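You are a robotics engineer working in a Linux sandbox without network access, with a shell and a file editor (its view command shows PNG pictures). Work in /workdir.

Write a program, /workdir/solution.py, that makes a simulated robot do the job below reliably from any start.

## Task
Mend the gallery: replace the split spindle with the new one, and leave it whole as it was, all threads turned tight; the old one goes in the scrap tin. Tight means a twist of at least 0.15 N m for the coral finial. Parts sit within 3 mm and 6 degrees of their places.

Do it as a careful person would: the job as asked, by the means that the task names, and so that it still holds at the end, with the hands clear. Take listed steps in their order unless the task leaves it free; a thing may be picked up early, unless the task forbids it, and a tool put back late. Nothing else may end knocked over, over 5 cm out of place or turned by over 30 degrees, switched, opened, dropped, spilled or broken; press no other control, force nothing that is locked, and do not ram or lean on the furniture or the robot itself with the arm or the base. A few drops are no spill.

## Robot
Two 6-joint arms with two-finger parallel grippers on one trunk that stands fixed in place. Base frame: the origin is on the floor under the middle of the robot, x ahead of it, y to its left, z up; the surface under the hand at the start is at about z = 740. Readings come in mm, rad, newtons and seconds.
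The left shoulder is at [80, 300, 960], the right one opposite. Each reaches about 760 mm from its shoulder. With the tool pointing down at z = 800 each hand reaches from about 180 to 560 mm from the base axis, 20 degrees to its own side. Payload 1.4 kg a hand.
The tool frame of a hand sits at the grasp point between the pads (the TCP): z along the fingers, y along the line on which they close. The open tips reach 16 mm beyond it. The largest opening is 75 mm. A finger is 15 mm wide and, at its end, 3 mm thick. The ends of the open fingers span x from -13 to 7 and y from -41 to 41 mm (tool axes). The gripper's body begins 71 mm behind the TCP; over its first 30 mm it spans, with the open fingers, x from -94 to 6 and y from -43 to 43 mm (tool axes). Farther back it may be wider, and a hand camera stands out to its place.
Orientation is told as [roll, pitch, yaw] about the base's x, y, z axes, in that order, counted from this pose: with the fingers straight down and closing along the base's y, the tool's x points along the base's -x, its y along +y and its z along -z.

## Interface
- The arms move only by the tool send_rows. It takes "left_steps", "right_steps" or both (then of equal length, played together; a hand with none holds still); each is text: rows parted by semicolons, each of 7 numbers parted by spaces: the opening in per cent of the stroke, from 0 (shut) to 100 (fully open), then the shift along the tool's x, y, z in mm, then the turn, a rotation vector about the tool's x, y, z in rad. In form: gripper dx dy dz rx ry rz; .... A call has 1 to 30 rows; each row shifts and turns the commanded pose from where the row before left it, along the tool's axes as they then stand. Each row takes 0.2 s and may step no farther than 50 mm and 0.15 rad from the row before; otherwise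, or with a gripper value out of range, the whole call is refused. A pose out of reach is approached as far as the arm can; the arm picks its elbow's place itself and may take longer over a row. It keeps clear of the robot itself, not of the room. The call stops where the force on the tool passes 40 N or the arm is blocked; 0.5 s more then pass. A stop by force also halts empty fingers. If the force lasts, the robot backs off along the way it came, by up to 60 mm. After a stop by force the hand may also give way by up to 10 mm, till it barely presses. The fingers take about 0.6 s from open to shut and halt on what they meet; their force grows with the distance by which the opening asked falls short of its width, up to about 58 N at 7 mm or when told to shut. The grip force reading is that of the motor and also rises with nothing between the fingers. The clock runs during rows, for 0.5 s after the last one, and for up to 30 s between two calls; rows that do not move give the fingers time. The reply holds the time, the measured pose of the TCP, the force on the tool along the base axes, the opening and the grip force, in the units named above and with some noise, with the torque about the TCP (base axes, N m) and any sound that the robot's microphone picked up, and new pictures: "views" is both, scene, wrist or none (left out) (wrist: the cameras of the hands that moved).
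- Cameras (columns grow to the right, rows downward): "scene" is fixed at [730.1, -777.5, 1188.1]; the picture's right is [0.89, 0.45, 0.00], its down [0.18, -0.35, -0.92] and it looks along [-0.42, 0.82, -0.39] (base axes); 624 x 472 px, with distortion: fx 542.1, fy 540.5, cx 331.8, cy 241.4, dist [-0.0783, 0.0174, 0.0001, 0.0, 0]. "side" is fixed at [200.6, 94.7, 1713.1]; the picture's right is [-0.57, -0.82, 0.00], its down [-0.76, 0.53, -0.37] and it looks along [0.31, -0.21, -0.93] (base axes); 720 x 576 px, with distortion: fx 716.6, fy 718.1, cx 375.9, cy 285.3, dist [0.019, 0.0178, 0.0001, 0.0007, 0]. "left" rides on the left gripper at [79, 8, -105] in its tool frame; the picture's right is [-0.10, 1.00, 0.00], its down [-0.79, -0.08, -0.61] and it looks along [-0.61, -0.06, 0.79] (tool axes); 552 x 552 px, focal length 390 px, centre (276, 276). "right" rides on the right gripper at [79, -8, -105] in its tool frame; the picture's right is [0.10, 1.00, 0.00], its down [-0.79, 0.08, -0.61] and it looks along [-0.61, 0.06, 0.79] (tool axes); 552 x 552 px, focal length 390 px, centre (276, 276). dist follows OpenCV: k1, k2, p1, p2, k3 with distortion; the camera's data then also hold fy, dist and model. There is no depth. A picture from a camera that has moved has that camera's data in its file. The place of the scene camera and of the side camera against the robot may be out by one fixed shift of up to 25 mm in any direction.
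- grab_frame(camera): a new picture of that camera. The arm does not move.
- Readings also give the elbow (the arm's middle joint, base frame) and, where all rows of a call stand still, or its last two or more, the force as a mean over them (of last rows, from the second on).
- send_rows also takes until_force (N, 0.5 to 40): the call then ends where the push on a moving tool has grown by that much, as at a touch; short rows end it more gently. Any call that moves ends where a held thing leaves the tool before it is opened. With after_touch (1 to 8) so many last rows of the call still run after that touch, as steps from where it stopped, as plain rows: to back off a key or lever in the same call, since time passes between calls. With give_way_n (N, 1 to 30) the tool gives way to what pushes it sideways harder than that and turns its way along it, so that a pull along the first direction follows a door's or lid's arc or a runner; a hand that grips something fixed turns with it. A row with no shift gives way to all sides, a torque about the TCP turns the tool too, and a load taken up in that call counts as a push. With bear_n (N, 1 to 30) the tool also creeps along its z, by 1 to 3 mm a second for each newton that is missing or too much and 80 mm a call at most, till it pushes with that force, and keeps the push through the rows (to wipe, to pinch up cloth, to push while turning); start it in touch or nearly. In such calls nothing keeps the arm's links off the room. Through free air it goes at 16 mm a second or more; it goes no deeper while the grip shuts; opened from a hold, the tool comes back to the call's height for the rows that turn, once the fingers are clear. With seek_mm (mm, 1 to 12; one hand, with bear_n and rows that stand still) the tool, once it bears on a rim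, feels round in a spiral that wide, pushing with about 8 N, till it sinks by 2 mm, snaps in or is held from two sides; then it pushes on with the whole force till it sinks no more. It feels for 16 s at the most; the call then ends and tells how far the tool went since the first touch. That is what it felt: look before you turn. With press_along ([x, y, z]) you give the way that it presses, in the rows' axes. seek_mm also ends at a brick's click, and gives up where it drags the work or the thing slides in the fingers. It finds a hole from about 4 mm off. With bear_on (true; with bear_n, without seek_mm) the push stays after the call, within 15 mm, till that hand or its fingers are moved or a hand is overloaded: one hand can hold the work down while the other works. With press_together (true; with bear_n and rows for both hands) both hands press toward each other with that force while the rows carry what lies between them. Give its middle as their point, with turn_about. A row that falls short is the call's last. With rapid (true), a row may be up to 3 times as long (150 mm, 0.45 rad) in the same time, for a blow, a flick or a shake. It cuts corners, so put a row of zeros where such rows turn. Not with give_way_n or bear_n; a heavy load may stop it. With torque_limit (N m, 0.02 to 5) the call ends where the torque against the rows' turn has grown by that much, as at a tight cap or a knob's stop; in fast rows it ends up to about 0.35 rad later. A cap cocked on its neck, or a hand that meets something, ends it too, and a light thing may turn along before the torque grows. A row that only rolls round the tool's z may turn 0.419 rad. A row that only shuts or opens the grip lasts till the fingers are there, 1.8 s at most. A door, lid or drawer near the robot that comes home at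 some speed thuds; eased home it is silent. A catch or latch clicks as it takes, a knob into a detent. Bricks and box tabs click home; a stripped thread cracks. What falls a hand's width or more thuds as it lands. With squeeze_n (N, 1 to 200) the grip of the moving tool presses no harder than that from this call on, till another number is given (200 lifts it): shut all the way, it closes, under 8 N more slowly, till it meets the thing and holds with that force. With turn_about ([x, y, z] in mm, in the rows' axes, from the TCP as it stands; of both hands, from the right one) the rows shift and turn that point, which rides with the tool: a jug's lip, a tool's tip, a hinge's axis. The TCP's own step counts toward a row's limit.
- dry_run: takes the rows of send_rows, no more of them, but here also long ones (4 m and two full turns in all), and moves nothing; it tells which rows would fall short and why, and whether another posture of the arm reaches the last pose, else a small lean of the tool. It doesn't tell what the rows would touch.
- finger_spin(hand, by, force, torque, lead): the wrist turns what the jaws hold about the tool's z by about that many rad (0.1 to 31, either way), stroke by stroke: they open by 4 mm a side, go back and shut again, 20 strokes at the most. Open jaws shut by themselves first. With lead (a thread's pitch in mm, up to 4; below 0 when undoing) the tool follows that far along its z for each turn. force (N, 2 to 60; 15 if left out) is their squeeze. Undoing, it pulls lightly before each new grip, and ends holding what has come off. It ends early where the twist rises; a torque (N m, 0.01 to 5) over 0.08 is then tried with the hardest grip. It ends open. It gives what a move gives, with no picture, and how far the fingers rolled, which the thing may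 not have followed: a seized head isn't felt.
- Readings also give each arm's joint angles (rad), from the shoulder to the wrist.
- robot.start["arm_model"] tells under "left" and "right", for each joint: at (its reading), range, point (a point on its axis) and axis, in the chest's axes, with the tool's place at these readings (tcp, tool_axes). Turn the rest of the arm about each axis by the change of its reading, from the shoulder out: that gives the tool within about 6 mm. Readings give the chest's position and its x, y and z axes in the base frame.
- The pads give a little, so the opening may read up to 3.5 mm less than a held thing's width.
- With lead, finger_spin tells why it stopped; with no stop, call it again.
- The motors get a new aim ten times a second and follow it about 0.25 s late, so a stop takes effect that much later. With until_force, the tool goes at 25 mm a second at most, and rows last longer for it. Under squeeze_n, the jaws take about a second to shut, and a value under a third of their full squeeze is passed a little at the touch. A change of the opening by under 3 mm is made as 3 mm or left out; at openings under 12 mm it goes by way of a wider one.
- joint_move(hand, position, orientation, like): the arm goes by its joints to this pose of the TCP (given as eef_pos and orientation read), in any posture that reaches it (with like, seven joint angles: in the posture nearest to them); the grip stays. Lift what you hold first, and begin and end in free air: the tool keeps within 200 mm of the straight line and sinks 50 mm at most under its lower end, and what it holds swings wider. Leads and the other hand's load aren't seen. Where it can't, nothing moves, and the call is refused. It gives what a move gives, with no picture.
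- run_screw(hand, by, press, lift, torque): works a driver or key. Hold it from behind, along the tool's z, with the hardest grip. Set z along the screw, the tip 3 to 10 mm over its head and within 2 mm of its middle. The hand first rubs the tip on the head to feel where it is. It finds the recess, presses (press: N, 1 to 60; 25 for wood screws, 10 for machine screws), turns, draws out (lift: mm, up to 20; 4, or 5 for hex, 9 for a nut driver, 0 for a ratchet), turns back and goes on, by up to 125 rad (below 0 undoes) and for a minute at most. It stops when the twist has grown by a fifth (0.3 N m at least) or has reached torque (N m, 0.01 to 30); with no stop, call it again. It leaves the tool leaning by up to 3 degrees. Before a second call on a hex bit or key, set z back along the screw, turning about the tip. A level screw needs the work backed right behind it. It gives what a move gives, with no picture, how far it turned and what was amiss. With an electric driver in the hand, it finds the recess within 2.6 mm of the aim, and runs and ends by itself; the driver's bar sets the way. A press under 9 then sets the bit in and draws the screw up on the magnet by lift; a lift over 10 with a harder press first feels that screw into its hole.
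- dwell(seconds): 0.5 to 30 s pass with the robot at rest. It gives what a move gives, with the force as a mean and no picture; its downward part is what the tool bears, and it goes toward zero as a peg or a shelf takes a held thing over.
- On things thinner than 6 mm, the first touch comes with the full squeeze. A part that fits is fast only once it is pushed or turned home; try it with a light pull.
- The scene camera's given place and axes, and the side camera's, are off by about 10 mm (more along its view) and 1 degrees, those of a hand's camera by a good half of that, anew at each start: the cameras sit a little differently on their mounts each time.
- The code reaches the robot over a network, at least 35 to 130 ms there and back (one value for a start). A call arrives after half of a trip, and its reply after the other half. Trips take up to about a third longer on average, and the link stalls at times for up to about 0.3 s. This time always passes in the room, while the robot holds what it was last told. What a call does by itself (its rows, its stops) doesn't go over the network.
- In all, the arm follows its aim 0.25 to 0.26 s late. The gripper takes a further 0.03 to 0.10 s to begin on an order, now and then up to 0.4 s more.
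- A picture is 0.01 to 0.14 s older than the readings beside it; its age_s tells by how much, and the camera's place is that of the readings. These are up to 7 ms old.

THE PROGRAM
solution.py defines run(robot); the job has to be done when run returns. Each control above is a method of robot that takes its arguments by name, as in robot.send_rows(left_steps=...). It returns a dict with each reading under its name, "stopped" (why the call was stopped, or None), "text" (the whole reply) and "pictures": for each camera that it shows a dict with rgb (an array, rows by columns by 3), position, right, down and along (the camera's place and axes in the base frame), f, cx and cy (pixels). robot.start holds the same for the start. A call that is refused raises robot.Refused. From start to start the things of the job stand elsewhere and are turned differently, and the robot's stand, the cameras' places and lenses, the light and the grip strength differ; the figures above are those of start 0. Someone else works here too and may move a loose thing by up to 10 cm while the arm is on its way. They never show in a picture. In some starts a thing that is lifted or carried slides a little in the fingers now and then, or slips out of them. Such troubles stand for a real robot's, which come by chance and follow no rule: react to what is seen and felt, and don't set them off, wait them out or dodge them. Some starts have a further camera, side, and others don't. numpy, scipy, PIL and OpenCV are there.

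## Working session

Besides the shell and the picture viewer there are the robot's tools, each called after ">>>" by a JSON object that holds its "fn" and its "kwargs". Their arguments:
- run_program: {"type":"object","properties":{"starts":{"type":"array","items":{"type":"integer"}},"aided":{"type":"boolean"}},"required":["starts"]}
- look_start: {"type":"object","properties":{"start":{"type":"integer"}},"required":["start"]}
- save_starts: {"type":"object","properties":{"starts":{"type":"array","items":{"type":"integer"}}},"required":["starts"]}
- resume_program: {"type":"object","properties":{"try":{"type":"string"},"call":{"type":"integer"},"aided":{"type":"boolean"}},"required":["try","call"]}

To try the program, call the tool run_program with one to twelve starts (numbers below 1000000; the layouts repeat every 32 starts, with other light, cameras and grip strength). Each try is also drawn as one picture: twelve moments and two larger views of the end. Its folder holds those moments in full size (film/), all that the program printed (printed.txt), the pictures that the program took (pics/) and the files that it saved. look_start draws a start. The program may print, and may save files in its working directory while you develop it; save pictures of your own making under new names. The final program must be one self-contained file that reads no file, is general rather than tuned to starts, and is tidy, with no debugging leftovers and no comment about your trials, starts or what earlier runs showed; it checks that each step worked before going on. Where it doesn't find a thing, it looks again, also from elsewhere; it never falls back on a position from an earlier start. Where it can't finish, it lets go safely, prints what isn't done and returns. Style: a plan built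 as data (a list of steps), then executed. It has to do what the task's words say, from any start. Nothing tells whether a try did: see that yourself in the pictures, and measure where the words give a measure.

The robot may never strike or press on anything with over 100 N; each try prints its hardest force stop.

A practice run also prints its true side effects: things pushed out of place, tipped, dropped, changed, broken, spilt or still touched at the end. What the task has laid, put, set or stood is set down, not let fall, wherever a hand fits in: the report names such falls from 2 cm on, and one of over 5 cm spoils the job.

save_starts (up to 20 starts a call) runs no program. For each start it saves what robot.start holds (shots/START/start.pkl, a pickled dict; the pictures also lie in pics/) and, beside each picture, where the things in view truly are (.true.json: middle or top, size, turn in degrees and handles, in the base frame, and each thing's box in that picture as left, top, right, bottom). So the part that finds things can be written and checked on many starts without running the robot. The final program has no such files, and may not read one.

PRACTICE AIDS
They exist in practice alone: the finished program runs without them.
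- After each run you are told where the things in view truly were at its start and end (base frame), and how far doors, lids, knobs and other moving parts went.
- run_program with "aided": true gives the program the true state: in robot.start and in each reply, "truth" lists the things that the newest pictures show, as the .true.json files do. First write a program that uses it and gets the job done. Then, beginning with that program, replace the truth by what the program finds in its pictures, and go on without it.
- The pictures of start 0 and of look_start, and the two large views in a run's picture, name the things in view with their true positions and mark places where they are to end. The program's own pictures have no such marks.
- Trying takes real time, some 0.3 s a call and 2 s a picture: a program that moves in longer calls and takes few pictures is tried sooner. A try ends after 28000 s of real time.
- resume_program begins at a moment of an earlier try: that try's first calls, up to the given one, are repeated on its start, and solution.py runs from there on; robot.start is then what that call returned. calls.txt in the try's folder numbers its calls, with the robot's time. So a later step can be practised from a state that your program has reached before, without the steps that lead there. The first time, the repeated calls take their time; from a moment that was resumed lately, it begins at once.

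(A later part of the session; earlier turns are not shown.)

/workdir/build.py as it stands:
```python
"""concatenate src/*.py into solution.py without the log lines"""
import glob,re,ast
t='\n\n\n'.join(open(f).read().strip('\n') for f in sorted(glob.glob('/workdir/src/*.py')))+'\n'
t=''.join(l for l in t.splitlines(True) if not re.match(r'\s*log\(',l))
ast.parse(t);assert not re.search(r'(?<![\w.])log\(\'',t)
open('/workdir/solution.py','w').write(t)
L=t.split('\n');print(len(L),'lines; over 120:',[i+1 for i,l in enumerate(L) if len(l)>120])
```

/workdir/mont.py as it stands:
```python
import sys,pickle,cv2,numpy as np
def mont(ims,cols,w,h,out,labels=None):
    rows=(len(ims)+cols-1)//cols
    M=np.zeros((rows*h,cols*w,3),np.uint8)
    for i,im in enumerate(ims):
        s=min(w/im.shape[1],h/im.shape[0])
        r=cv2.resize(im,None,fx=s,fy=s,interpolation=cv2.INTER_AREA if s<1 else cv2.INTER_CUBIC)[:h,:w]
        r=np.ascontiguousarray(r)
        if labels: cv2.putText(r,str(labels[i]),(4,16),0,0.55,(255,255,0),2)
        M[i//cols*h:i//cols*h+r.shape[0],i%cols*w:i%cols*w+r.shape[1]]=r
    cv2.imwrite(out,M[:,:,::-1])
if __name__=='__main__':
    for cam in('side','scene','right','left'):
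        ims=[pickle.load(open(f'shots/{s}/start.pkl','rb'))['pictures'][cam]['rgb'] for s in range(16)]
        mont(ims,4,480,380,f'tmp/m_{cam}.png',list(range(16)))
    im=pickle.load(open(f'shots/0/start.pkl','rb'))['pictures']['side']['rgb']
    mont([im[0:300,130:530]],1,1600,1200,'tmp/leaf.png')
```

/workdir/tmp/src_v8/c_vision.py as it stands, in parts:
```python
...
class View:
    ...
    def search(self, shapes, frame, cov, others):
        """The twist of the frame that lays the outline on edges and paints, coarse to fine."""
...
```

```bash
cd /workdir; python3 - <<'E'
import glob,re
R=[]
for f in glob.glob('runs/03[04]_*/log.txt')+glob.glob('runs/02[15789]_*/log.txt'):
    for l in open(f):
        b=l.split('r]',1)[-1].strip()
        if '=====' in l: step=' '.join(b.split()[1:3])
        if re.match(r'[lr] \w+<',b): mv=b.split()[1]
        if b.startswith('fit v'): last=b
        if b.startswith('confirm cap'): R.append((float(re.search(r'share (\S+)',last).group(1)),f[5:17],step,mv,last[4:95]))
R.sort();print(len(R))
for r in R[:22]: print(*r)
E
```

```text
404
0.06 025_start331 8 take_off g<take v113 oak 5 share 0.06 n 87 off [ 0.1  -0.16  0.   -0.   -0.   -0.06]
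0.1 025_start331 8 take_off g<take v72 oak 5 share 0.10 n 37 off [ 0.54  0.74 -0.   -0.    0.    4.19]
0.12 025_start331 8 take_off g<take v108 oak 5 share 0.12 n 116 off [-0.31  0.39 -0.    0.   -0.    0.11]
0.27 025_start331 8 take_off g<take v77 oak 5 share 0.27 n 58 off [ 0.51 -1.98 -0.    0.    0.   -3.13]
0.49 021_start256 13 put_on take<fetch v112 oak 3 share 0.49 n 285 off [ 0.   -0.   -0.   -0.   -0.   -0.13]
0.5 025_start332 8 take_off g<let_go v85 oak 5 share 0.50 n 99 off [ 0.   -0.84 -0.    0.    0.    0.5 ]
0.5 025_start337 8 take_off g<travel v115 oak 5 share 0.50 n 98 off [ 0.   -0.95 -0.    0.   -0.    0.  ]
0.51 025_start332 8 take_off g<travel v78 oak 5 share 0.51 n 98 off [ 0.   -0.7  -0.    0.   -0.   -0.35]
0.51 025_start337 8 take_off g<take v117 oak 5 share 0.51 n 91 off [-0.   -0.   -0.    0.    0.   -0.02]
0.51 034_start258 14 put_on travel<take v105 oak 5 share 0.51 n 113 off [ 0.   -0.1  -0.    0.   -0.    0.05]
0.52 025_start331 8 take_off g<travel v67 oak 5 share 0.52 n 143 off [ 0.5   1.09 -0.    0.    0.   -0.33]
0.52 025_start332 8 take_off g<take v80 oak 5 share 0.52 n 93 off [-0.    0.03 -0.    0.   -0.   -0.01]
0.53 021_start269 13 put_on take<fetch v103 oak 3 share 0.53 n 279 off [-0.    0.09 -0.    0.   -0.    0.03]
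0.53 021_start269 13 put_on take<fetch v104 oak 3 share 0.53 n 282 off [-0.   -0.03 -0.    0.   -0.   -0.01]
0.53 021_start269 13 put_on take<fetch v105 oak 3 share 0.53 n 283 off [ 0.    0.09 -0.    0.   -0.   -0.02]
0.53 021_start269 13 put_on take<fetch v106 oak 3 share 0.53 n 284 off [-0.   -0.03 -0.    0.   -0.    0.07]
0.53 021_start269 13 put_on travel<take v102 oak 3 share 0.53 n 310 off [ 0.    0.11 -0.    0.   -0.    0.02]
0.53 025_start332 14 put_on g<travel v128 oak 5 share 0.53 n 99 off [ 0.   -0.17 -0.    0.   -0.    0.05]
0.54 021_start256 13 put_on take<fetch v113 oak 3 share 0.54 n 290 off [-0.   -0.02 -0.   -0.    0.    0.15]
0.54 025_start337 8 take_off g<take v116 oak 5 share 0.54 n 91 off [-0.    0.03 -0.    0.    0.   -0.05]
0.54 027_start377 8 take_off let_go<set_down v62 oak 5 share 0.54 n 105 off [ 0.   -1.11 -0.    0.    0.    0.84]
0.55 021_start256 13 put_on travel<take v111 oak 3 share 0.55 n 319 off [ 0.   -0.19 -0.   -0.   -0.   -0.04]
```

```bash
cd /workdir; python3 build.py; rm -rf tmp/src_v9; cp -r src tmp/src_v9; cp solution.py tmp/solution_v9.py; python3 -c "import solution"
```

```text
1971 lines; over 120: []
```

>>> {"fn": "run_program", "kwargs": {"starts": [416,417,418,419,421,422,423,425,428,433,437,439], "aided": false}}

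```text
start 416: the program ran to its end; ended at 1153 s after 515 calls; force stops 0; side effects: none; picture: runs/035_start416/film.png
truly, at the start (base frame, mm): spindle middle [508.0, -70.0, 822.0], turned -90.0 degrees; spindle middle [488.0, -425.0, 796.0], turned -90.0 degrees; spindle middle [508.0, -160.0, 822.0], turned -90.0 degrees; spindle middle [508.0, -205.0, 822.0], turned -90.0 degrees; spindle middle [508.0, -250.0, 822.0], turned -90.0 degrees; gallery rail middle [508.0, -160.0, 859.0], turned -90.0 degrees; oak capping strip middle [508.0, -160.0, 870.0], turned -90.0 degrees; brass collar middle [508.0, -20.0, 878.0], turned -90.0 degrees; brass collar middle [508.0, -300.0, 878.0], turned -90.0 degrees; coral finial middle [508.0, -20.0, 899.0], turned -90.0 degrees; coral finial middle [508.0, -300.0, 899.0], turned -90.0 degrees; split spindle middle [508.0, -115.0, 822.0], turned -90.0 degrees; scrap tray top [528.0, 140.0, 756.0], turned -90.0 degrees; repair work board middle [443.0, -160.0, 753.0], turned -90.0 degrees; dresser gallery middle [473.0, -160.0, 822.0], turned -90.0 degrees; scrap tin middle [528.0, 140.0, 764.0], turned -90.0 degrees
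truly, at the end (base frame, mm): spindle middle [507.0, -69.0, 822.0], turned -90.0 degrees; spindle middle [508.0, -115.0, 822.0], turned -44.0 degrees; spindle middle [508.0, -159.0, 822.0], turned -90.0 degrees; spindle middle [509.0, -204.0, 822.0], turned -90.0 degrees; spindle middle [509.0, -249.0, 822.0], turned -90.0 degrees; gallery rail middle [508.0, -160.0, 859.0], turned -89.0 degrees; oak capping strip middle [508.0, -160.0, 870.0], turned -89.0 degrees; brass collar middle [507.0, -19.0, 878.0], turned -88.0 degrees; brass collar middle [510.0, -300.0, 878.0], turned -90.0 degrees; coral finial middle [507.0, -19.0, 899.0], turned -76.0 degrees; coral finial middle [509.0, -299.0, 899.0], turned 109.0 degrees; split spindle middle [527.0, 138.0, 764.0], turned 1.0 degrees; scrap tray top [528.0, 140.0, 756.0], turned -90.0 degrees; repair work board middle [443.0, -160.0, 753.0], turned -90.0 degrees; dresser gallery middle [473.0, -160.0, 822.0], turned -90.0 degrees
The gallery is mended.

start 417: the program ran to its end; ended at 1200 s after 525 calls; force stops 0; side effects: none; picture: runs/035_start417/film.png
truly, at the start (base frame, mm): spindle middle [338.0, 239.0, 822.0], turned -45.0 degrees; spindle middle [575.0, -26.0, 796.0], turned -45.0 degrees; spindle middle [402.0, 175.0, 822.0], turned -45.0 degrees; spindle middle [433.0, 144.0, 822.0], turned -45.0 degrees; spindle middle [465.0, 112.0, 822.0], turned -45.0 degrees; gallery rail middle [402.0, 175.0, 859.0], turned -45.0 degrees; oak capping strip middle [402.0, 175.0, 870.0], turned -45.0 degrees; brass collar middle [303.0, 274.0, 878.0], turned -45.0 degrees; brass collar middle [501.0, 76.0, 878.0], turned -45.0 degrees; coral finial middle [303.0, 274.0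, 899.0], turned -45.0 degrees; coral finial middle [501.0, 76.0, 899.0], turned -45.0 degrees; split spindle middle [370.0, 207.0, 822.0], turned -45.0 degrees; scrap tray top [204.0, 402.0, 756.0], turned -45.0 degrees; gallery leaflet middle [545.0, 358.0, 873.0], turned -47.0 degrees; dresser gallery middle [377.0, 151.0, 822.0], turned -45.0 degrees; repair work board middle [356.0, 129.0, 753.0], turned -45.0 degrees
truly, at the end (base frame, mm): spindle middle [338.0, 239.0, 822.0], turned -45.0 degrees; spindle middle [370.0, 207.0, 822.0], turned -30.0 degrees; spindle middle [402.0, 175.0, 822.0], turned -45.0 degrees; spindle middle [433.0, 143.0, 822.0], turned -45.0 degrees; spindle middle [465.0, 112.0, 822.0], turned -45.0 degrees; gallery rail middle [401.0, 175.0, 859.0], turned -45.0 degrees; oak capping strip middle [401.0, 175.0, 870.0], turned -45.0 degrees; brass collar middle [302.0, 274.0, 878.0], turned -60.0 degrees; brass collar middle [500.0, 76.0, 878.0], turned -62.0 degrees; coral finial middle [303.0, 274.0, 899.0], turned -90.0 degrees; coral finial middle [501.0, 76.0, 899.0], turned -146.0 degrees; split spindle middle [201.0, 398.0, 764.0], turned -105.0 degrees; scrap tray top [204.0, 402.0, 756.0], turned -45.0 degrees; scrap tin middle [204.0, 402.0, 764.0], turned -45.0 degrees; gallery leaflet middle [545.0, 358.0, 873.0], turned -47.0 degrees; dresser gallery middle [377.0, 151.0, 822.0], turned -45.0 degrees
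put on right collar: the right collar is not where it should be
The gallery is mended.

start 418: the program ran to its end; ended at 1210 s after 547 calls; force stops 0; side effects: none; picture: runs/035_start418/film.png
truly, at the start (base frame, mm): spindle middle [458.0, -70.0, 822.0], turned -90.0 degrees; spindle middle [438.0, -425.0, 796.0], turned -90.0 degrees; spindle middle [458.0, -160.0, 822.0], turned -90.0 degrees; spindle middle [458.0, -205.0, 822.0], turned -90.0 degrees; spindle middle [458.0, -250.0, 822.0], turned -90.0 degrees; gallery rail middle [458.0, -160.0, 859.0], turned -90.0 degrees; oak capping strip middle [458.0, -160.0, 870.0], turned -90.0 degrees; brass collar middle [458.0, -20.0, 878.0], turned -90.0 degrees; brass collar middle [458.0, -300.0, 878.0], turned -90.0 degrees; coral finial middle [458.0, -20.0, 899.0], turned -90.0 degrees; coral finial middle [458.0, -300.0, 899.0], turned -90.0 degrees; split spindle middle [458.0, -115.0, 822.0], turned -90.0 degrees; scrap tray top [478.0, 140.0, 756.0], turned -90.0 degrees; dresser gallery middle [423.0, -160.0, 822.0], turned -90.0 degrees; repair work board middle [393.0, -160.0, 753.0], turned -90.0 degrees; scrap tin middle [478.0, 140.0, 764.0], turned -90.0 degrees
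truly, at the end (base frame, mm): spindle middle [458.0, -69.0, 822.0], turned -90.0 degrees; spindle middle [458.0, -114.0, 822.0], turned -45.0 degrees; spindle middle [458.0, -159.0, 822.0], turned -90.0 degrees; spindle middle [458.0, -204.0, 822.0], turned -90.0 degrees; spindle middle [459.0, -249.0, 822.0], turned -90.0 degrees; gallery rail middle [458.0, -160.0, 859.0], turned -89.0 degrees; oak capping strip middle [458.0, -160.0, 870.0], turned -89.0 degrees; brass collar middle [457.0, -19.0, 878.0], turned -97.0 degrees; brass collar middle [460.0, -300.0, 878.0], turned -69.0 degrees; coral finial middle [458.0, -19.0, 899.0], turned 172.0 degrees; coral finial middle [459.0, -299.0, 899.0], turned -106.0 degrees; split spindle middle [484.0, 149.0, 764.0], turned -43.0 degrees; scrap tray top [478.0, 140.0, 756.0], turned -90.0 degrees; repair work board middle [393.0, -160.0, 753.0], turned -90.0 degrees; dresser gallery middle [423.0, -159.0, 822.0], turned -90.0 degrees; scrap tin middle [478.0, 140.0, 764.0], turned -90.0 degrees
The gallery is mended.

start 419: the program ran to its end; ended at 1286 s after 538 calls; force stops 0; side effects: none; picture: runs/035_start419/film.png
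truly, at the start (base frame, mm): spindle middle [408.0, 80.0, 822.0], turned -90.0 degrees; spindle middle [388.0, -275.0, 796.0], turned -90.0 degrees; spindle middle [408.0, -10.0, 822.0], turned -90.0 degrees; spindle middle [408.0, -55.0, 822.0], turned -90.0 degrees; spindle middle [408.0, -100.0, 822.0], turned -90.0 degrees; gallery rail middle [408.0, -10.0, 859.0], turned -90.0 degrees; oak capping strip middle [408.0, -10.0, 870.0], turned -90.0 degrees; brass collar middle [408.0, 130.0, 878.0], turned -90.0 degrees; brass collar middle [408.0, -150.0, 878.0], turned -90.0 degrees; coral finial middle [408.0, 130.0, 899.0], turned -90.0 degrees; coral finial middle [408.0, -150.0, 899.0], turned -90.0 degrees; split spindle middle [408.0, 35.0, 822.0], turned -90.0 degrees; scrap tray top [428.0, 290.0, 756.0], turned -90.0 degrees; scrap tin middle [428.0, 290.0, 764.0], turned -90.0 degrees; paint-spattered t-shirt middle [675.0, 364.0, 780.0], its own corners (two of the hem, then the upper outer ends) [[557.0, 373.0, 742.0], [686.0, 383.0, 741.0], [573.0, 258.0, 741.0], [602.0, 433.0, 741.0]], the middle of its top edge [808.0, 338.0, 746.0], 13% lying open; repair work board middle [343.0, -10.0, 753.0], turned -90.0 degrees
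truly, at the end (base frame, mm): spindle middle [410.0, 80.0, 822.0], turned -90.0 degrees; spindle middle [410.0, 34.0, 822.0], turned -60.0 degrees; spindle middle [410.0, -10.0, 822.0], turned -89.0 degrees; spindle middle [409.0, -55.0, 822.0], turned -90.0 degrees; spindle middle [409.0, -100.0, 822.0], turned -90.0 degrees; gallery rail middle [410.0, -11.0, 859.0], turned -90.0 degrees; oak capping strip middle [410.0, -9.0, 870.0], turned -90.0 degrees; brass collar middle [410.0, 130.0, 878.0], turned -89.0 degrees; brass collar middle [409.0, -151.0, 878.0], turned -89.0 degrees; coral finial middle [410.0, 130.0, 899.0], turned -42.0 degrees; coral finial middle [409.0, -150.0, 899.0], turned -168.0 degrees; split spindle middle [428.0, 288.0, 764.0], turned -165.0 degrees; scrap tray top [428.0, 290.0, 756.0], turned -90.0 degrees; scrap tin middle [428.0, 290.0, 764.0], turned -90.0 degrees
put on rail: the fingers have missed the rail
put on rail: the fingers have missed the rail
put on rail: the fingers have missed the rail
put on rail: the fingers have missed the rail
screw on left finial: the left finial is not where it should be
The gallery is mended.

start 421: the program ran to its end; ended at 1096 s after 496 calls; force stops 0; side effects: none; picture: runs/035_start421/film.png
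truly, at the start (base frame, mm): spindle middle [338.0, 239.0, 822.0], turned -45.0 degrees; spindle middle [575.0, -26.0, 796.0], turned -45.0 degrees; spindle middle [402.0, 175.0, 822.0], turned -45.0 degrees; spindle middle [433.0, 144.0, 822.0], turned -45.0 degrees; spindle middle [465.0, 112.0, 822.0], turned -45.0 degrees; gallery rail middle [402.0, 175.0, 859.0], turned -45.0 degrees; oak capping strip middle [402.0, 175.0, 870.0], turned -45.0 degrees; brass collar middle [303.0, 274.0, 878.0], turned -45.0 degrees; brass collar middle [501.0, 76.0, 878.0], turned -45.0 degrees; coral finial middle [303.0, 274.0, 899.0], turned -45.0 degrees; coral finial middle [501.0, 76.0, 899.0], turned -45.0 degrees; split spindle middle [370.0, 207.0, 822.0], turned -45.0 degrees; scrap tray top [204.0, 402.0, 756.0], turned -45.0 degrees; dresser gallery middle [377.0, 151.0, 822.0], turned -45.0 degrees; gallery leaflet middle [587.0, 334.0, 873.0], turned -44.0 degrees; repair work board middle [356.0, 129.0, 753.0], turned -45.0 degrees
truly, at the end (base frame, mm): spindle middle [338.0, 239.0, 822.0], turned -45.0 degrees; spindle middle [370.0, 207.0, 822.0], turned -31.0 degrees; spindle middle [401.0, 175.0, 822.0], turned -45.0 degrees; spindle middle [433.0, 144.0, 822.0], turned -45.0 degrees; spindle middle [465.0, 112.0, 822.0], turned -45.0 degrees; gallery rail middle [400.0, 175.0, 859.0], turned -45.0 degrees; oak capping strip middle [401.0, 176.0, 870.0], turned -45.0 degrees; brass collar middle [302.0, 275.0, 878.0], turned -52.0 degrees; brass collar middle [500.0, 76.0, 878.0], turned -29.0 degrees; coral finial middle [303.0, 275.0, 899.0], turned -99.0 degrees; coral finial middle [500.0, 76.0, 899.0], turned -105.0 degrees; split spindle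 middle [200.0, 398.0, 763.0], turned -105.0 degrees; scrap tray top [203.0, 402.0, 756.0], turned -45.0 degrees; scrap tin middle [203.0, 402.0, 764.0], turned -45.0 degrees; dresser gallery middle [377.0, 151.0, 822.0], turned -45.0 degrees; paint-spattered t-shirt middle [326.0, 628.0, 780.0], its own corners (two of the hem, then the upper outer ends) [[236.0, 551.0, 742.0], [321.0, 650.0, 741.0], [329.0, 481.0, 741.0], [226.0, 625.0, 741.0]], the middle of its top edge [438.0, 705.0, 746.0], 13% lying open
The gallery is mended.

start 422: the program ran to its end; ended at 1050 s after 498 calls; force stops 0; side effects: none; picture: runs/035_start422/film.png
truly, at the start (base frame, mm): spindle middle [408.0, 30.0, 822.0], turned -90.0 degrees; spindle middle [388.0, -325.0, 796.0], turned -90.0 degrees; spindle middle [408.0, -60.0, 822.0], turned -90.0 degrees; spindle middle [408.0, -105.0, 822.0], turned -90.0 degrees; spindle middle [408.0, -150.0, 822.0], turned -90.0 degrees; gallery rail middle [408.0, -60.0, 859.0], turned -90.0 degrees; oak capping strip middle [408.0, -60.0, 870.0], turned -90.0 degrees; brass collar middle [408.0, 80.0, 878.0], turned -90.0 degrees; brass collar middle [408.0, -200.0, 878.0], turned -90.0 degrees; coral finial middle [408.0, 80.0, 899.0], turned -90.0 degrees; coral finial middle [408.0, -200.0, 899.0], turned -90.0 degrees; split spindle middle [408.0, -15.0, 822.0], turned -90.0 degrees; scrap tray top [428.0, 240.0, 756.0], turned -90.0 degrees; scrap tin middle [428.0, 240.0, 764.0], turned -90.0 degrees; dresser gallery middle [373.0, -60.0, 822.0], turned -90.0 degrees; repair work board middle [343.0, -60.0, 753.0], turned -90.0 degrees
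truly, at the end (base frame, mm): spindle middle [409.0, 30.0, 822.0], turned -90.0 degrees; spindle middle [409.0, -15.0, 822.0], turned -57.0 degrees; spindle middle [408.0, -60.0, 822.0], turned -90.0 degrees; spindle middle [408.0, -105.0, 822.0], turned -90.0 degrees; spindle middle [408.0, -150.0, 822.0], turned -90.0 degrees; gallery rail middle [408.0, -60.0, 859.0], turned -90.0 degrees; oak capping strip middle [408.0, -59.0, 870.0], turned -90.0 degrees; brass collar middle [409.0, 80.0, 878.0], turned -91.0 degrees; brass collar middle [408.0, -201.0, 878.0], turned -92.0 degrees; coral finial middle [409.0, 80.0, 899.0], turned -131.0 degrees; coral finial middle [408.0, -200.0, 899.0], turned 103.0 degrees; split spindle middle [428.0, 232.0, 764.0], turned -15.0 degrees; scrap tray top [428.0, 240.0, 756.0], turned -90.0 degrees; scrap tin middle [428.0, 240.0, 764.0], turned -90.0 degrees; repair work board middle [343.0, -60.0, 753.0], turned -90.0 degrees; dresser gallery middle [373.0, -60.0, 822.0], turned -90.0 degrees
The gallery is mended.

start 423: the program ran to its end; ended at 1176 s after 524 calls; force stops 0; side effects: none; picture: runs/035_start423/film.png
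truly, at the start (base frame, mm): spindle middle [408.0, -20.0, 822.0], turned -90.0 degrees; spindle middle [388.0, -375.0, 796.0], turned -90.0 degrees; spindle middle [408.0, -110.0, 822.0], turned -90.0 degrees; spindle middle [408.0, -155.0, 822.0], turned -90.0 degrees; spindle middle [408.0, -200.0, 822.0], turned -90.0 degrees; gallery rail middle [408.0, -110.0, 859.0], turned -90.0 degrees; oak capping strip middle [408.0, -110.0, 870.0], turned -90.0 degrees; brass collar middle [408.0, 30.0, 878.0], turned -90.0 degrees; brass collar middle [408.0, -250.0, 878.0], turned -90.0 degrees; coral finial middle [408.0, 30.0, 899.0], turned -90.0 degrees; coral finial middle [408.0, -250.0, 899.0], turned -90.0 degrees; split spindle middle [408.0, -65.0, 822.0], turned -90.0 degrees; scrap tray top [428.0, 190.0, 756.0], turned -90.0 degrees; scrap tin middle [428.0, 190.0, 764.0], turned -90.0 degrees; repair work board middle [343.0, -110.0, 753.0], turned -90.0 degrees; dresser gallery middle [373.0, -110.0, 822.0], turned -90.0 degrees
truly, at the end (base frame, mm): spindle middle [409.0, -20.0, 822.0], turned -90.0 degrees; spindle middle [408.0, -65.0, 822.0], turned -45.0 degrees; spindle middle [408.0, -110.0, 822.0], turned -90.0 degrees; spindle middle [408.0, -155.0, 822.0], turned -90.0 degrees; spindle middle [408.0, -200.0, 822.0], turned -90.0 degrees; gallery rail middle [409.0, -111.0, 859.0], turned -90.0 degrees; oak capping strip middle [408.0, -110.0, 870.0], turned -90.0 degrees; brass collar middle [409.0, 31.0, 878.0], turned -115.0 degrees; brass collar middle [408.0, -250.0, 878.0], turned -93.0 degrees; coral finial middle [409.0, 30.0, 899.0], turned -60.0 degrees; coral finial middle [408.0, -250.0, 899.0], turned -106.0 degrees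; split spindle middle [423.0, 185.0, 764.0], turned -15.0 degrees; scrap tray top [428.0, 190.0, 756.0], turned -90.0 degrees; scrap tin middle [428.0, 190.0, 764.0], turned -90.0 degrees; dresser gallery middle [374.0, -110.0, 822.0], turned -90.0 degrees; repair work board middle [343.0, -110.0, 753.0], turned -90.0 degrees
take off cap: stopped in row 11 (right hand): the held thing left the tool; the commanded pose is now the measured one
The gallery is mended.

start 425: the program ran to its end; ended at 1187 s after 576 calls; force stops 0; side effects: none; picture: runs/035_start425/film.png
truly, at the start (base frame, mm): spindle middle [373.0, 204.0, 822.0], turned -45.0 degrees; spindle middle [610.0, -62.0, 796.0], turned -45.0 degrees; spindle middle [437.0, 140.0, 822.0], turned -45.0 degrees; spindle middle [469.0, 108.0, 822.0], turned -45.0 degrees; spindle middle [501.0, 76.0, 822.0], turned -45.0 degrees; gallery rail middle [437.0, 140.0, 859.0], turned -45.0 degrees; oak capping strip middle [437.0, 140.0, 870.0], turned -45.0 degrees; brass collar middle [338.0, 239.0, 878.0], turned -45.0 degrees; brass collar middle [536.0, 41.0, 878.0], turned -45.0 degrees; coral finial middle [338.0, 239.0, 899.0], turned -45.0 degrees; coral finial middle [536.0, 41.0, 899.0], turned -45.0 degrees; split spindle middle [405.0, 172.0, 822.0], turned -45.0 degrees; scrap tray top [239.0, 366.0, 756.0], turned -45.0 degrees; gallery leaflet middle [599.0, 334.0, 873.0], turned -36.0 degrees; scrap tin middle [239.0, 366.0, 764.0], turned -45.0 degrees; dresser gallery middle [412.0, 115.0, 822.0], turned -45.0 degrees
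truly, at the end (base frame, mm): spindle middle [374.0, 205.0, 822.0], turned -45.0 degrees; spindle middle [406.0, 173.0, 822.0], turned -30.0 degrees; spindle middle [438.0, 141.0, 822.0], turned -45.0 degrees; spindle middle [469.0, 109.0, 822.0], turned -45.0 degrees; spindle middle [501.0, 77.0, 822.0], turned -45.0 degrees; gallery rail middle [438.0, 141.0, 859.0], turned -45.0 degrees; oak capping strip middle [438.0, 141.0, 870.0], turned -45.0 degrees; brass collar middle [339.0, 241.0, 878.0], turned -50.0 degrees; brass collar middle [537.0, 42.0, 878.0], turned -45.0 degrees; coral finial middle [339.0, 240.0, 899.0], turned -80.0 degrees; coral finial middle [536.0, 42.0, 899.0], turned -127.0 degrees; split spindle middle [230.0, 370.0, 764.0], turned -105.0 degrees; scrap tray top [239.0, 366.0, 756.0], turned -45.0 degrees; scrap tin middle [239.0, 366.0, 764.0], turned -45.0 degrees; paint-spattered t-shirt middle [362.0, 593.0, 780.0], its own corners (two of the hem, then the upper outer ends) [[272.0, 516.0, 742.0], [356.0, 615.0, 741.0], [364.0, 446.0, 741.0], [261.0, 590.0, 741.0]], the middle of its top edge [474.0, 669.0, 746.0], 13% lying open; dresser gallery middle [413.0, 116.0, 822.0], turned -45.0 degrees
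The gallery is mended.

start 428: the program ran to its end; ended at 1118 s after 495 calls; force stops 0; side effects: none; picture: runs/035_start428/film.png
truly, at the start (base frame, mm): spindle middle [458.0, -70.0, 822.0], turned -90.0 degrees; spindle middle [438.0, -425.0, 796.0], turned -90.0 degrees; spindle middle [458.0, -160.0, 822.0], turned -90.0 degrees; spindle middle [458.0, -205.0, 822.0], turned -90.0 degrees; spindle middle [458.0, -250.0, 822.0], turned -90.0 degrees; gallery rail middle [458.0, -160.0, 859.0], turned -90.0 degrees; oak capping strip middle [458.0, -160.0, 870.0], turned -90.0 degrees; brass collar middle [458.0, -20.0, 878.0], turned -90.0 degrees; brass collar middle [458.0, -300.0, 878.0], turned -90.0 degrees; coral finial middle [458.0, -20.0, 899.0], turned -90.0 degrees; coral finial middle [458.0, -300.0, 899.0], turned -90.0 degrees; split spindle middle [458.0, -115.0, 822.0], turned -90.0 degrees; scrap tray top [478.0, 140.0, 756.0], turned -90.0 degrees; dresser gallery middle [423.0, -160.0, 822.0], turned -90.0 degrees; repair work board middle [393.0, -160.0, 753.0], turned -90.0 degrees; scrap tin middle [478.0, 140.0, 764.0], turned -90.0 degrees
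truly, at the end (base frame, mm): spindle middle [458.0, -70.0, 822.0], turned -90.0 degrees; spindle middle [458.0, -115.0, 822.0], turned -45.0 degrees; spindle middle [458.0, -160.0, 822.0], turned -90.0 degrees; spindle middle [458.0, -205.0, 822.0], turned -90.0 degrees; spindle middle [458.0, -250.0, 822.0], turned -90.0 degrees; gallery rail middle [458.0, -160.0, 859.0], turned -90.0 degrees; oak capping strip middle [458.0, -160.0, 870.0], turned -90.0 degrees; brass collar middle [458.0, -21.0, 878.0], turned -99.0 degrees; brass collar middle [458.0, -300.0, 878.0], turned -76.0 degrees; coral finial middle [459.0, -20.0, 899.0], turned -85.0 degrees; coral finial middle [458.0, -300.0, 899.0], turned -102.0 degrees; split spindle middle [487.0, 151.0, 764.0], turned -44.0 degrees; scrap tray top [478.0, 140.0, 756.0], turned -90.0 degrees; dresser gallery middle [423.0, -160.0, 822.0], turned -90.0 degrees; repair work board middle [393.0, -160.0, 753.0], turned -90.0 degrees; scrap tin middle [478.0, 140.0, 764.0], turned -90.0 degrees
The gallery is mended.

start 433: the program ran to its end; ended at 1279 s after 597 calls; force stops 0; side effects: none; picture: runs/035_start433/film.png
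truly, at the start (base frame, mm): spindle middle [508.0, -70.0, 822.0], turned -90.0 degrees; spindle middle [488.0, -425.0, 796.0], turned -90.0 degrees; spindle middle [508.0, -160.0, 822.0], turned -90.0 degrees; spindle middle [508.0, -205.0, 822.0], turned -90.0 degrees; spindle middle [508.0, -250.0, 822.0], turned -90.0 degrees; gallery rail middle [508.0, -160.0, 859.0], turned -90.0 degrees; oak capping strip middle [508.0, -160.0, 870.0], turned -90.0 degrees; brass collar middle [508.0, -20.0, 878.0], turned -90.0 degrees; brass collar middle [508.0, -300.0, 878.0], turned -90.0 degrees; coral finial middle [508.0, -20.0, 899.0], turned -90.0 degrees; coral finial middle [508.0, -300.0, 899.0], turned -90.0 degrees; split spindle middle [508.0, -115.0, 822.0], turned -90.0 degrees; scrap tray top [528.0, 140.0, 756.0], turned -90.0 degrees; repair work board middle [443.0, -160.0, 753.0], turned -90.0 degrees; dresser gallery middle [473.0, -160.0, 822.0], turned -90.0 degrees; scrap tin middle [528.0, 140.0, 764.0], turned -90.0 degrees
truly, at the end (base frame, mm): spindle middle [508.0, -70.0, 822.0], turned -90.0 degrees; spindle middle [507.0, -115.0, 822.0], turned -45.0 degrees; spindle middle [508.0, -160.0, 822.0], turned -90.0 degrees; spindle middle [507.0, -205.0, 822.0], turned -90.0 degrees; spindle middle [507.0, -250.0, 822.0], turned -90.0 degrees; gallery rail middle [507.0, -161.0, 859.0], turned -90.0 degrees; oak capping strip middle [507.0, -161.0, 870.0], turned -90.0 degrees; brass collar middle [508.0, -20.0, 878.0], turned -89.0 degrees; brass collar middle [507.0, -299.0, 878.0], turned -91.0 degrees; coral finial middle [508.0, -20.0, 899.0], turned -77.0 degrees; coral finial middle [508.0, -300.0, 899.0], turned 117.0 degrees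; split spindle middle [527.0, 119.0, 764.0], turned 139.0 degrees; scrap tray top [528.0, 140.0, 756.0], turned -90.0 degrees; repair work board middle [443.0, -160.0, 753.0], turned -90.0 degrees; dresser gallery middle [473.0, -160.0, 822.0], turned -90.0 degrees
The gallery is mended.

start 437: the program ran to its end; ended at 1438 s after 573 calls; force stops 0; side effects: none; picture: runs/035_start437/film.png
truly, at the start (base frame, mm): spindle middle [408.0, 30.0, 822.0], turned -90.0 degrees; spindle middle [388.0, -325.0, 796.0], turned -90.0 degrees; spindle middle [408.0, -60.0, 822.0], turned -90.0 degrees; spindle middle [408.0, -105.0, 822.0], turned -90.0 degrees; spindle middle [408.0, -150.0, 822.0], turned -90.0 degrees; gallery rail middle [408.0, -60.0, 859.0], turned -90.0 degrees; oak capping strip middle [408.0, -60.0, 870.0], turned -90.0 degrees; brass collar middle [408.0, 80.0, 878.0], turned -90.0 degrees; brass collar middle [408.0, -200.0, 878.0], turned -90.0 degrees; coral finial middle [408.0, 80.0, 899.0], turned -90.0 degrees; coral finial middle [408.0, -200.0, 899.0], turned -90.0 degrees; split spindle middle [408.0, -15.0, 822.0], turned -90.0 degrees; scrap tray top [428.0, 240.0, 756.0], turned -90.0 degrees; scrap tin middle [428.0, 240.0, 764.0], turned -90.0 degrees; dresser gallery middle [373.0, -60.0, 822.0], turned -90.0 degrees; repair work board middle [343.0, -60.0, 753.0], turned -90.0 degrees
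truly, at the end (base frame, mm): spindle middle [409.0, 30.0, 822.0], turned -90.0 degrees; spindle middle [409.0, -16.0, 822.0], turned -62.0 degrees; spindle middle [409.0, -60.0, 822.0], turned -90.0 degrees; spindle middle [408.0, -105.0, 822.0], turned -90.0 degrees; spindle middle [408.0, -150.0, 822.0], turned -90.0 degrees; gallery rail middle [408.0, -61.0, 859.0], turned -90.0 degrees; oak capping strip middle [409.0, -60.0, 870.0], turned -90.0 degrees; brass collar middle [409.0, 80.0, 878.0], turned -91.0 degrees; brass collar middle [408.0, -201.0, 878.0], turned -92.0 degrees; coral finial middle [410.0, 80.0, 899.0], turned -76.0 degrees; coral finial middle [408.0, -200.0, 899.0], turned -156.0 degrees; split spindle middle [427.0, 233.0, 764.0], turned -15.0 degrees; scrap tray top [428.0, 240.0, 756.0], turned -90.0 degrees; scrap tin middle [428.0, 240.0, 764.0], turned -90.0 degrees; repair work board middle [343.0, -60.0, 753.0], turned -90.0 degrees; dresser gallery middle [374.0, -60.0, 822.0], turned -90.0 degrees
screw on left finial: the left finial is not where it should be
The gallery is mended.

start 439: the program ran to its end; ended at 1096 s after 499 calls; force stops 0; side effects: none; picture: runs/035_start439/film.png
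truly, at the start (base frame, mm): spindle middle [508.0, -120.0, 822.0], turned -90.0 degrees; spindle middle [488.0, -475.0, 796.0], turned -90.0 degrees; spindle middle [508.0, -210.0, 822.0], turned -90.0 degrees; spindle middle [508.0, -255.0, 822.0], turned -90.0 degrees; spindle middle [508.0, -300.0, 822.0], turned -90.0 degrees; gallery rail middle [508.0, -210.0, 859.0], turned -90.0 degrees; oak capping strip middle [508.0, -210.0, 870.0], turned -90.0 degrees; brass collar middle [508.0, -70.0, 878.0], turned -90.0 degrees; brass collar middle [508.0, -350.0, 878.0], turned -90.0 degrees; coral finial middle [508.0, -70.0, 899.0], turned -90.0 degrees; coral finial middle [508.0, -350.0, 899.0], turned -90.0 degrees; split spindle middle [508.0, -165.0, 822.0], turned -90.0 degrees; scrap tray top [528.0, 90.0, 756.0], turned -90.0 degrees; scrap tin middle [528.0, 90.0, 764.0], turned -90.0 degrees; paint-spattered t-shirt middle [775.0, 164.0, 780.0], its own corners (two of the hem, then the upper outer ends) [[657.0, 173.0, 742.0], [786.0, 183.0, 741.0], [673.0, 58.0, 741.0], [702.0, 233.0, 741.0]], the middle of its top edge [908.0, 138.0, 746.0], 13% lying open; corner block middle [545.0, -850.0, 747.0], turned -90.0 degrees
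truly, at the end (base frame, mm): spindle middle [508.0, -120.0, 822.0], turned -90.0 degrees; spindle middle [508.0, -165.0, 822.0], turned -45.0 degrees; spindle middle [508.0, -210.0, 822.0], turned -90.0 degrees; spindle middle [508.0, -255.0, 822.0], turned -90.0 degrees; spindle middle [508.0, -300.0, 822.0], turned -90.0 degrees; gallery rail middle [508.0, -211.0, 859.0], turned -90.0 degrees; oak capping strip middle [508.0, -211.0, 870.0], turned -90.0 degrees; brass collar middle [509.0, -70.0, 878.0], turned -88.0 degrees; brass collar middle [508.0, -351.0, 878.0], turned -88.0 degrees; coral finial middle [508.0, -70.0, 899.0], turned -97.0 degrees; coral finial middle [508.0, -350.0, 899.0], turned -177.0 degrees; split spindle middle [537.0, 100.0, 764.0], turned -44.0 degrees; scrap tray top [528.0, 90.0, 756.0], turned -90.0 degrees; repair work board middle [443.0, -210.0, 753.0], turned -90.0 degrees; dresser gallery middle [473.0, -210.0, 822.0], turned -90.0 degrees
The gallery is mended.
```

```bash
cd /workdir; ls; wc solution.py; cmp solution.py tmp/solution_v9.py && echo same; cat runs/035_start419/printed.txt | tail -40
```

```text
bias.sh
build.py
dabs.py
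dev
ev.sh
lg.py
lst.py
lv.py
mont.py
ov.py
ovm.py
pc.py
pics
pm.py
rec.py
runs
shots
solution.py
src
start0
tmp
  1970  12229 101225 solution.py
same
put on rail: the fingers have missed the rail
put on rail: the fingers have missed the rail
put on rail: the fingers have missed the rail
put on rail: the fingers have missed the rail
screw on left finial: the left finial is not where it should be
The gallery is mended.
```

```bash
cd /workdir; ls runs/035_start419 | head; wc -l runs/035_start419/calls.txt; grep -n dwell runs/035_start419/calls.txt | head -20; cat rec.py; cat pc.py
```

```text
calls.txt
film
film.png
pics
printed.txt
solution.py
538 runs/035_start419/calls.txt
222:222 517.4 s dwell
225:225 521.5 s dwell
241:241 583.0 s dwell
244:244 587.1 s dwell
258:258 645.7 s dwell
261:261 649.8 s dwell
275:275 708.4 s dwell
278:278 712.6 s dwell
375:375 898.5 s dwell
376:376 899.6 s dwell
"""rec.py RUN_start... : pictures round each recover() of a run without log"""
import sys,glob,cv2
from mont import mont
ims=[];lab=[];a,b=eval(sys.argv[1])
for r in sys.argv[2:]:
    d='runs/'+r.replace('_','_start');C=[l.split() for l in open(d+'/calls.txt')]
    P=[f for f in sorted(glob.glob(d+'/pics/*.png'),key=lambda f:int(f.split('/')[-1].split('_')[0])) if '/000_' not in f];G=[i for i,c in enumerate(C) if c[3]=='grab_frame']
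    print(r,len(P),len(G))
    for i in range(len(C)-1):
        if C[i][3]=='dwell' and 'dwell' in [c[3] for c in C[i+1:i+4]] and C[i+1][3]!='grab_frame':
            k=sum(g<i for g in G);print(' recover at call',C[i][:2])
            for j in range(k+a,k+b): ims.append(cv2.imread(P[j])[::-1,::-1,::-1]);lab.append(f'{r} c{G[j]+1} {P[j].split("_")[-1][0]}')
mont(ims,b-a,1600//(b-a),1600//(b-a),'tmp/pm.png',lab)
"""pc.py RUN_start fromcall tocall cols [crop x0,y0,x1,y1]: pictures of a run without log"""
import sys,glob,cv2
from mont import mont
r=sys.argv[1];a,b,cols=map(int,sys.argv[2:5]);crop=eval(sys.argv[5]) if len(sys.argv)>5 else None
d='runs/'+r.replace('_','_start');C=[l.split() for l in open(d+'/calls.txt')]
P=[f for f in sorted(glob.glob(d+'/pics/*.png'),key=lambda f:int(f.split('/')[-1].split('_')[0])) if '/000_' not in f];G=[i+1 for i,c in enumerate(C) if c[3]=='grab_frame']
ims=[];lab=[]
for p,g in zip(P,G):
    if a<=g<=b:
        im=cv2.imread(p)[::-1,::-1,::-1]
        if crop: im=im[crop[1]:crop[3],crop[0]:crop[2]]
        ims.append(im);lab.append(f'c{g} {p.split("_")[-1][0]} {C[g-1][1]}s')
mont(ims,cols,1600//cols,1600//cols,'tmp/pm.png',lab)
```

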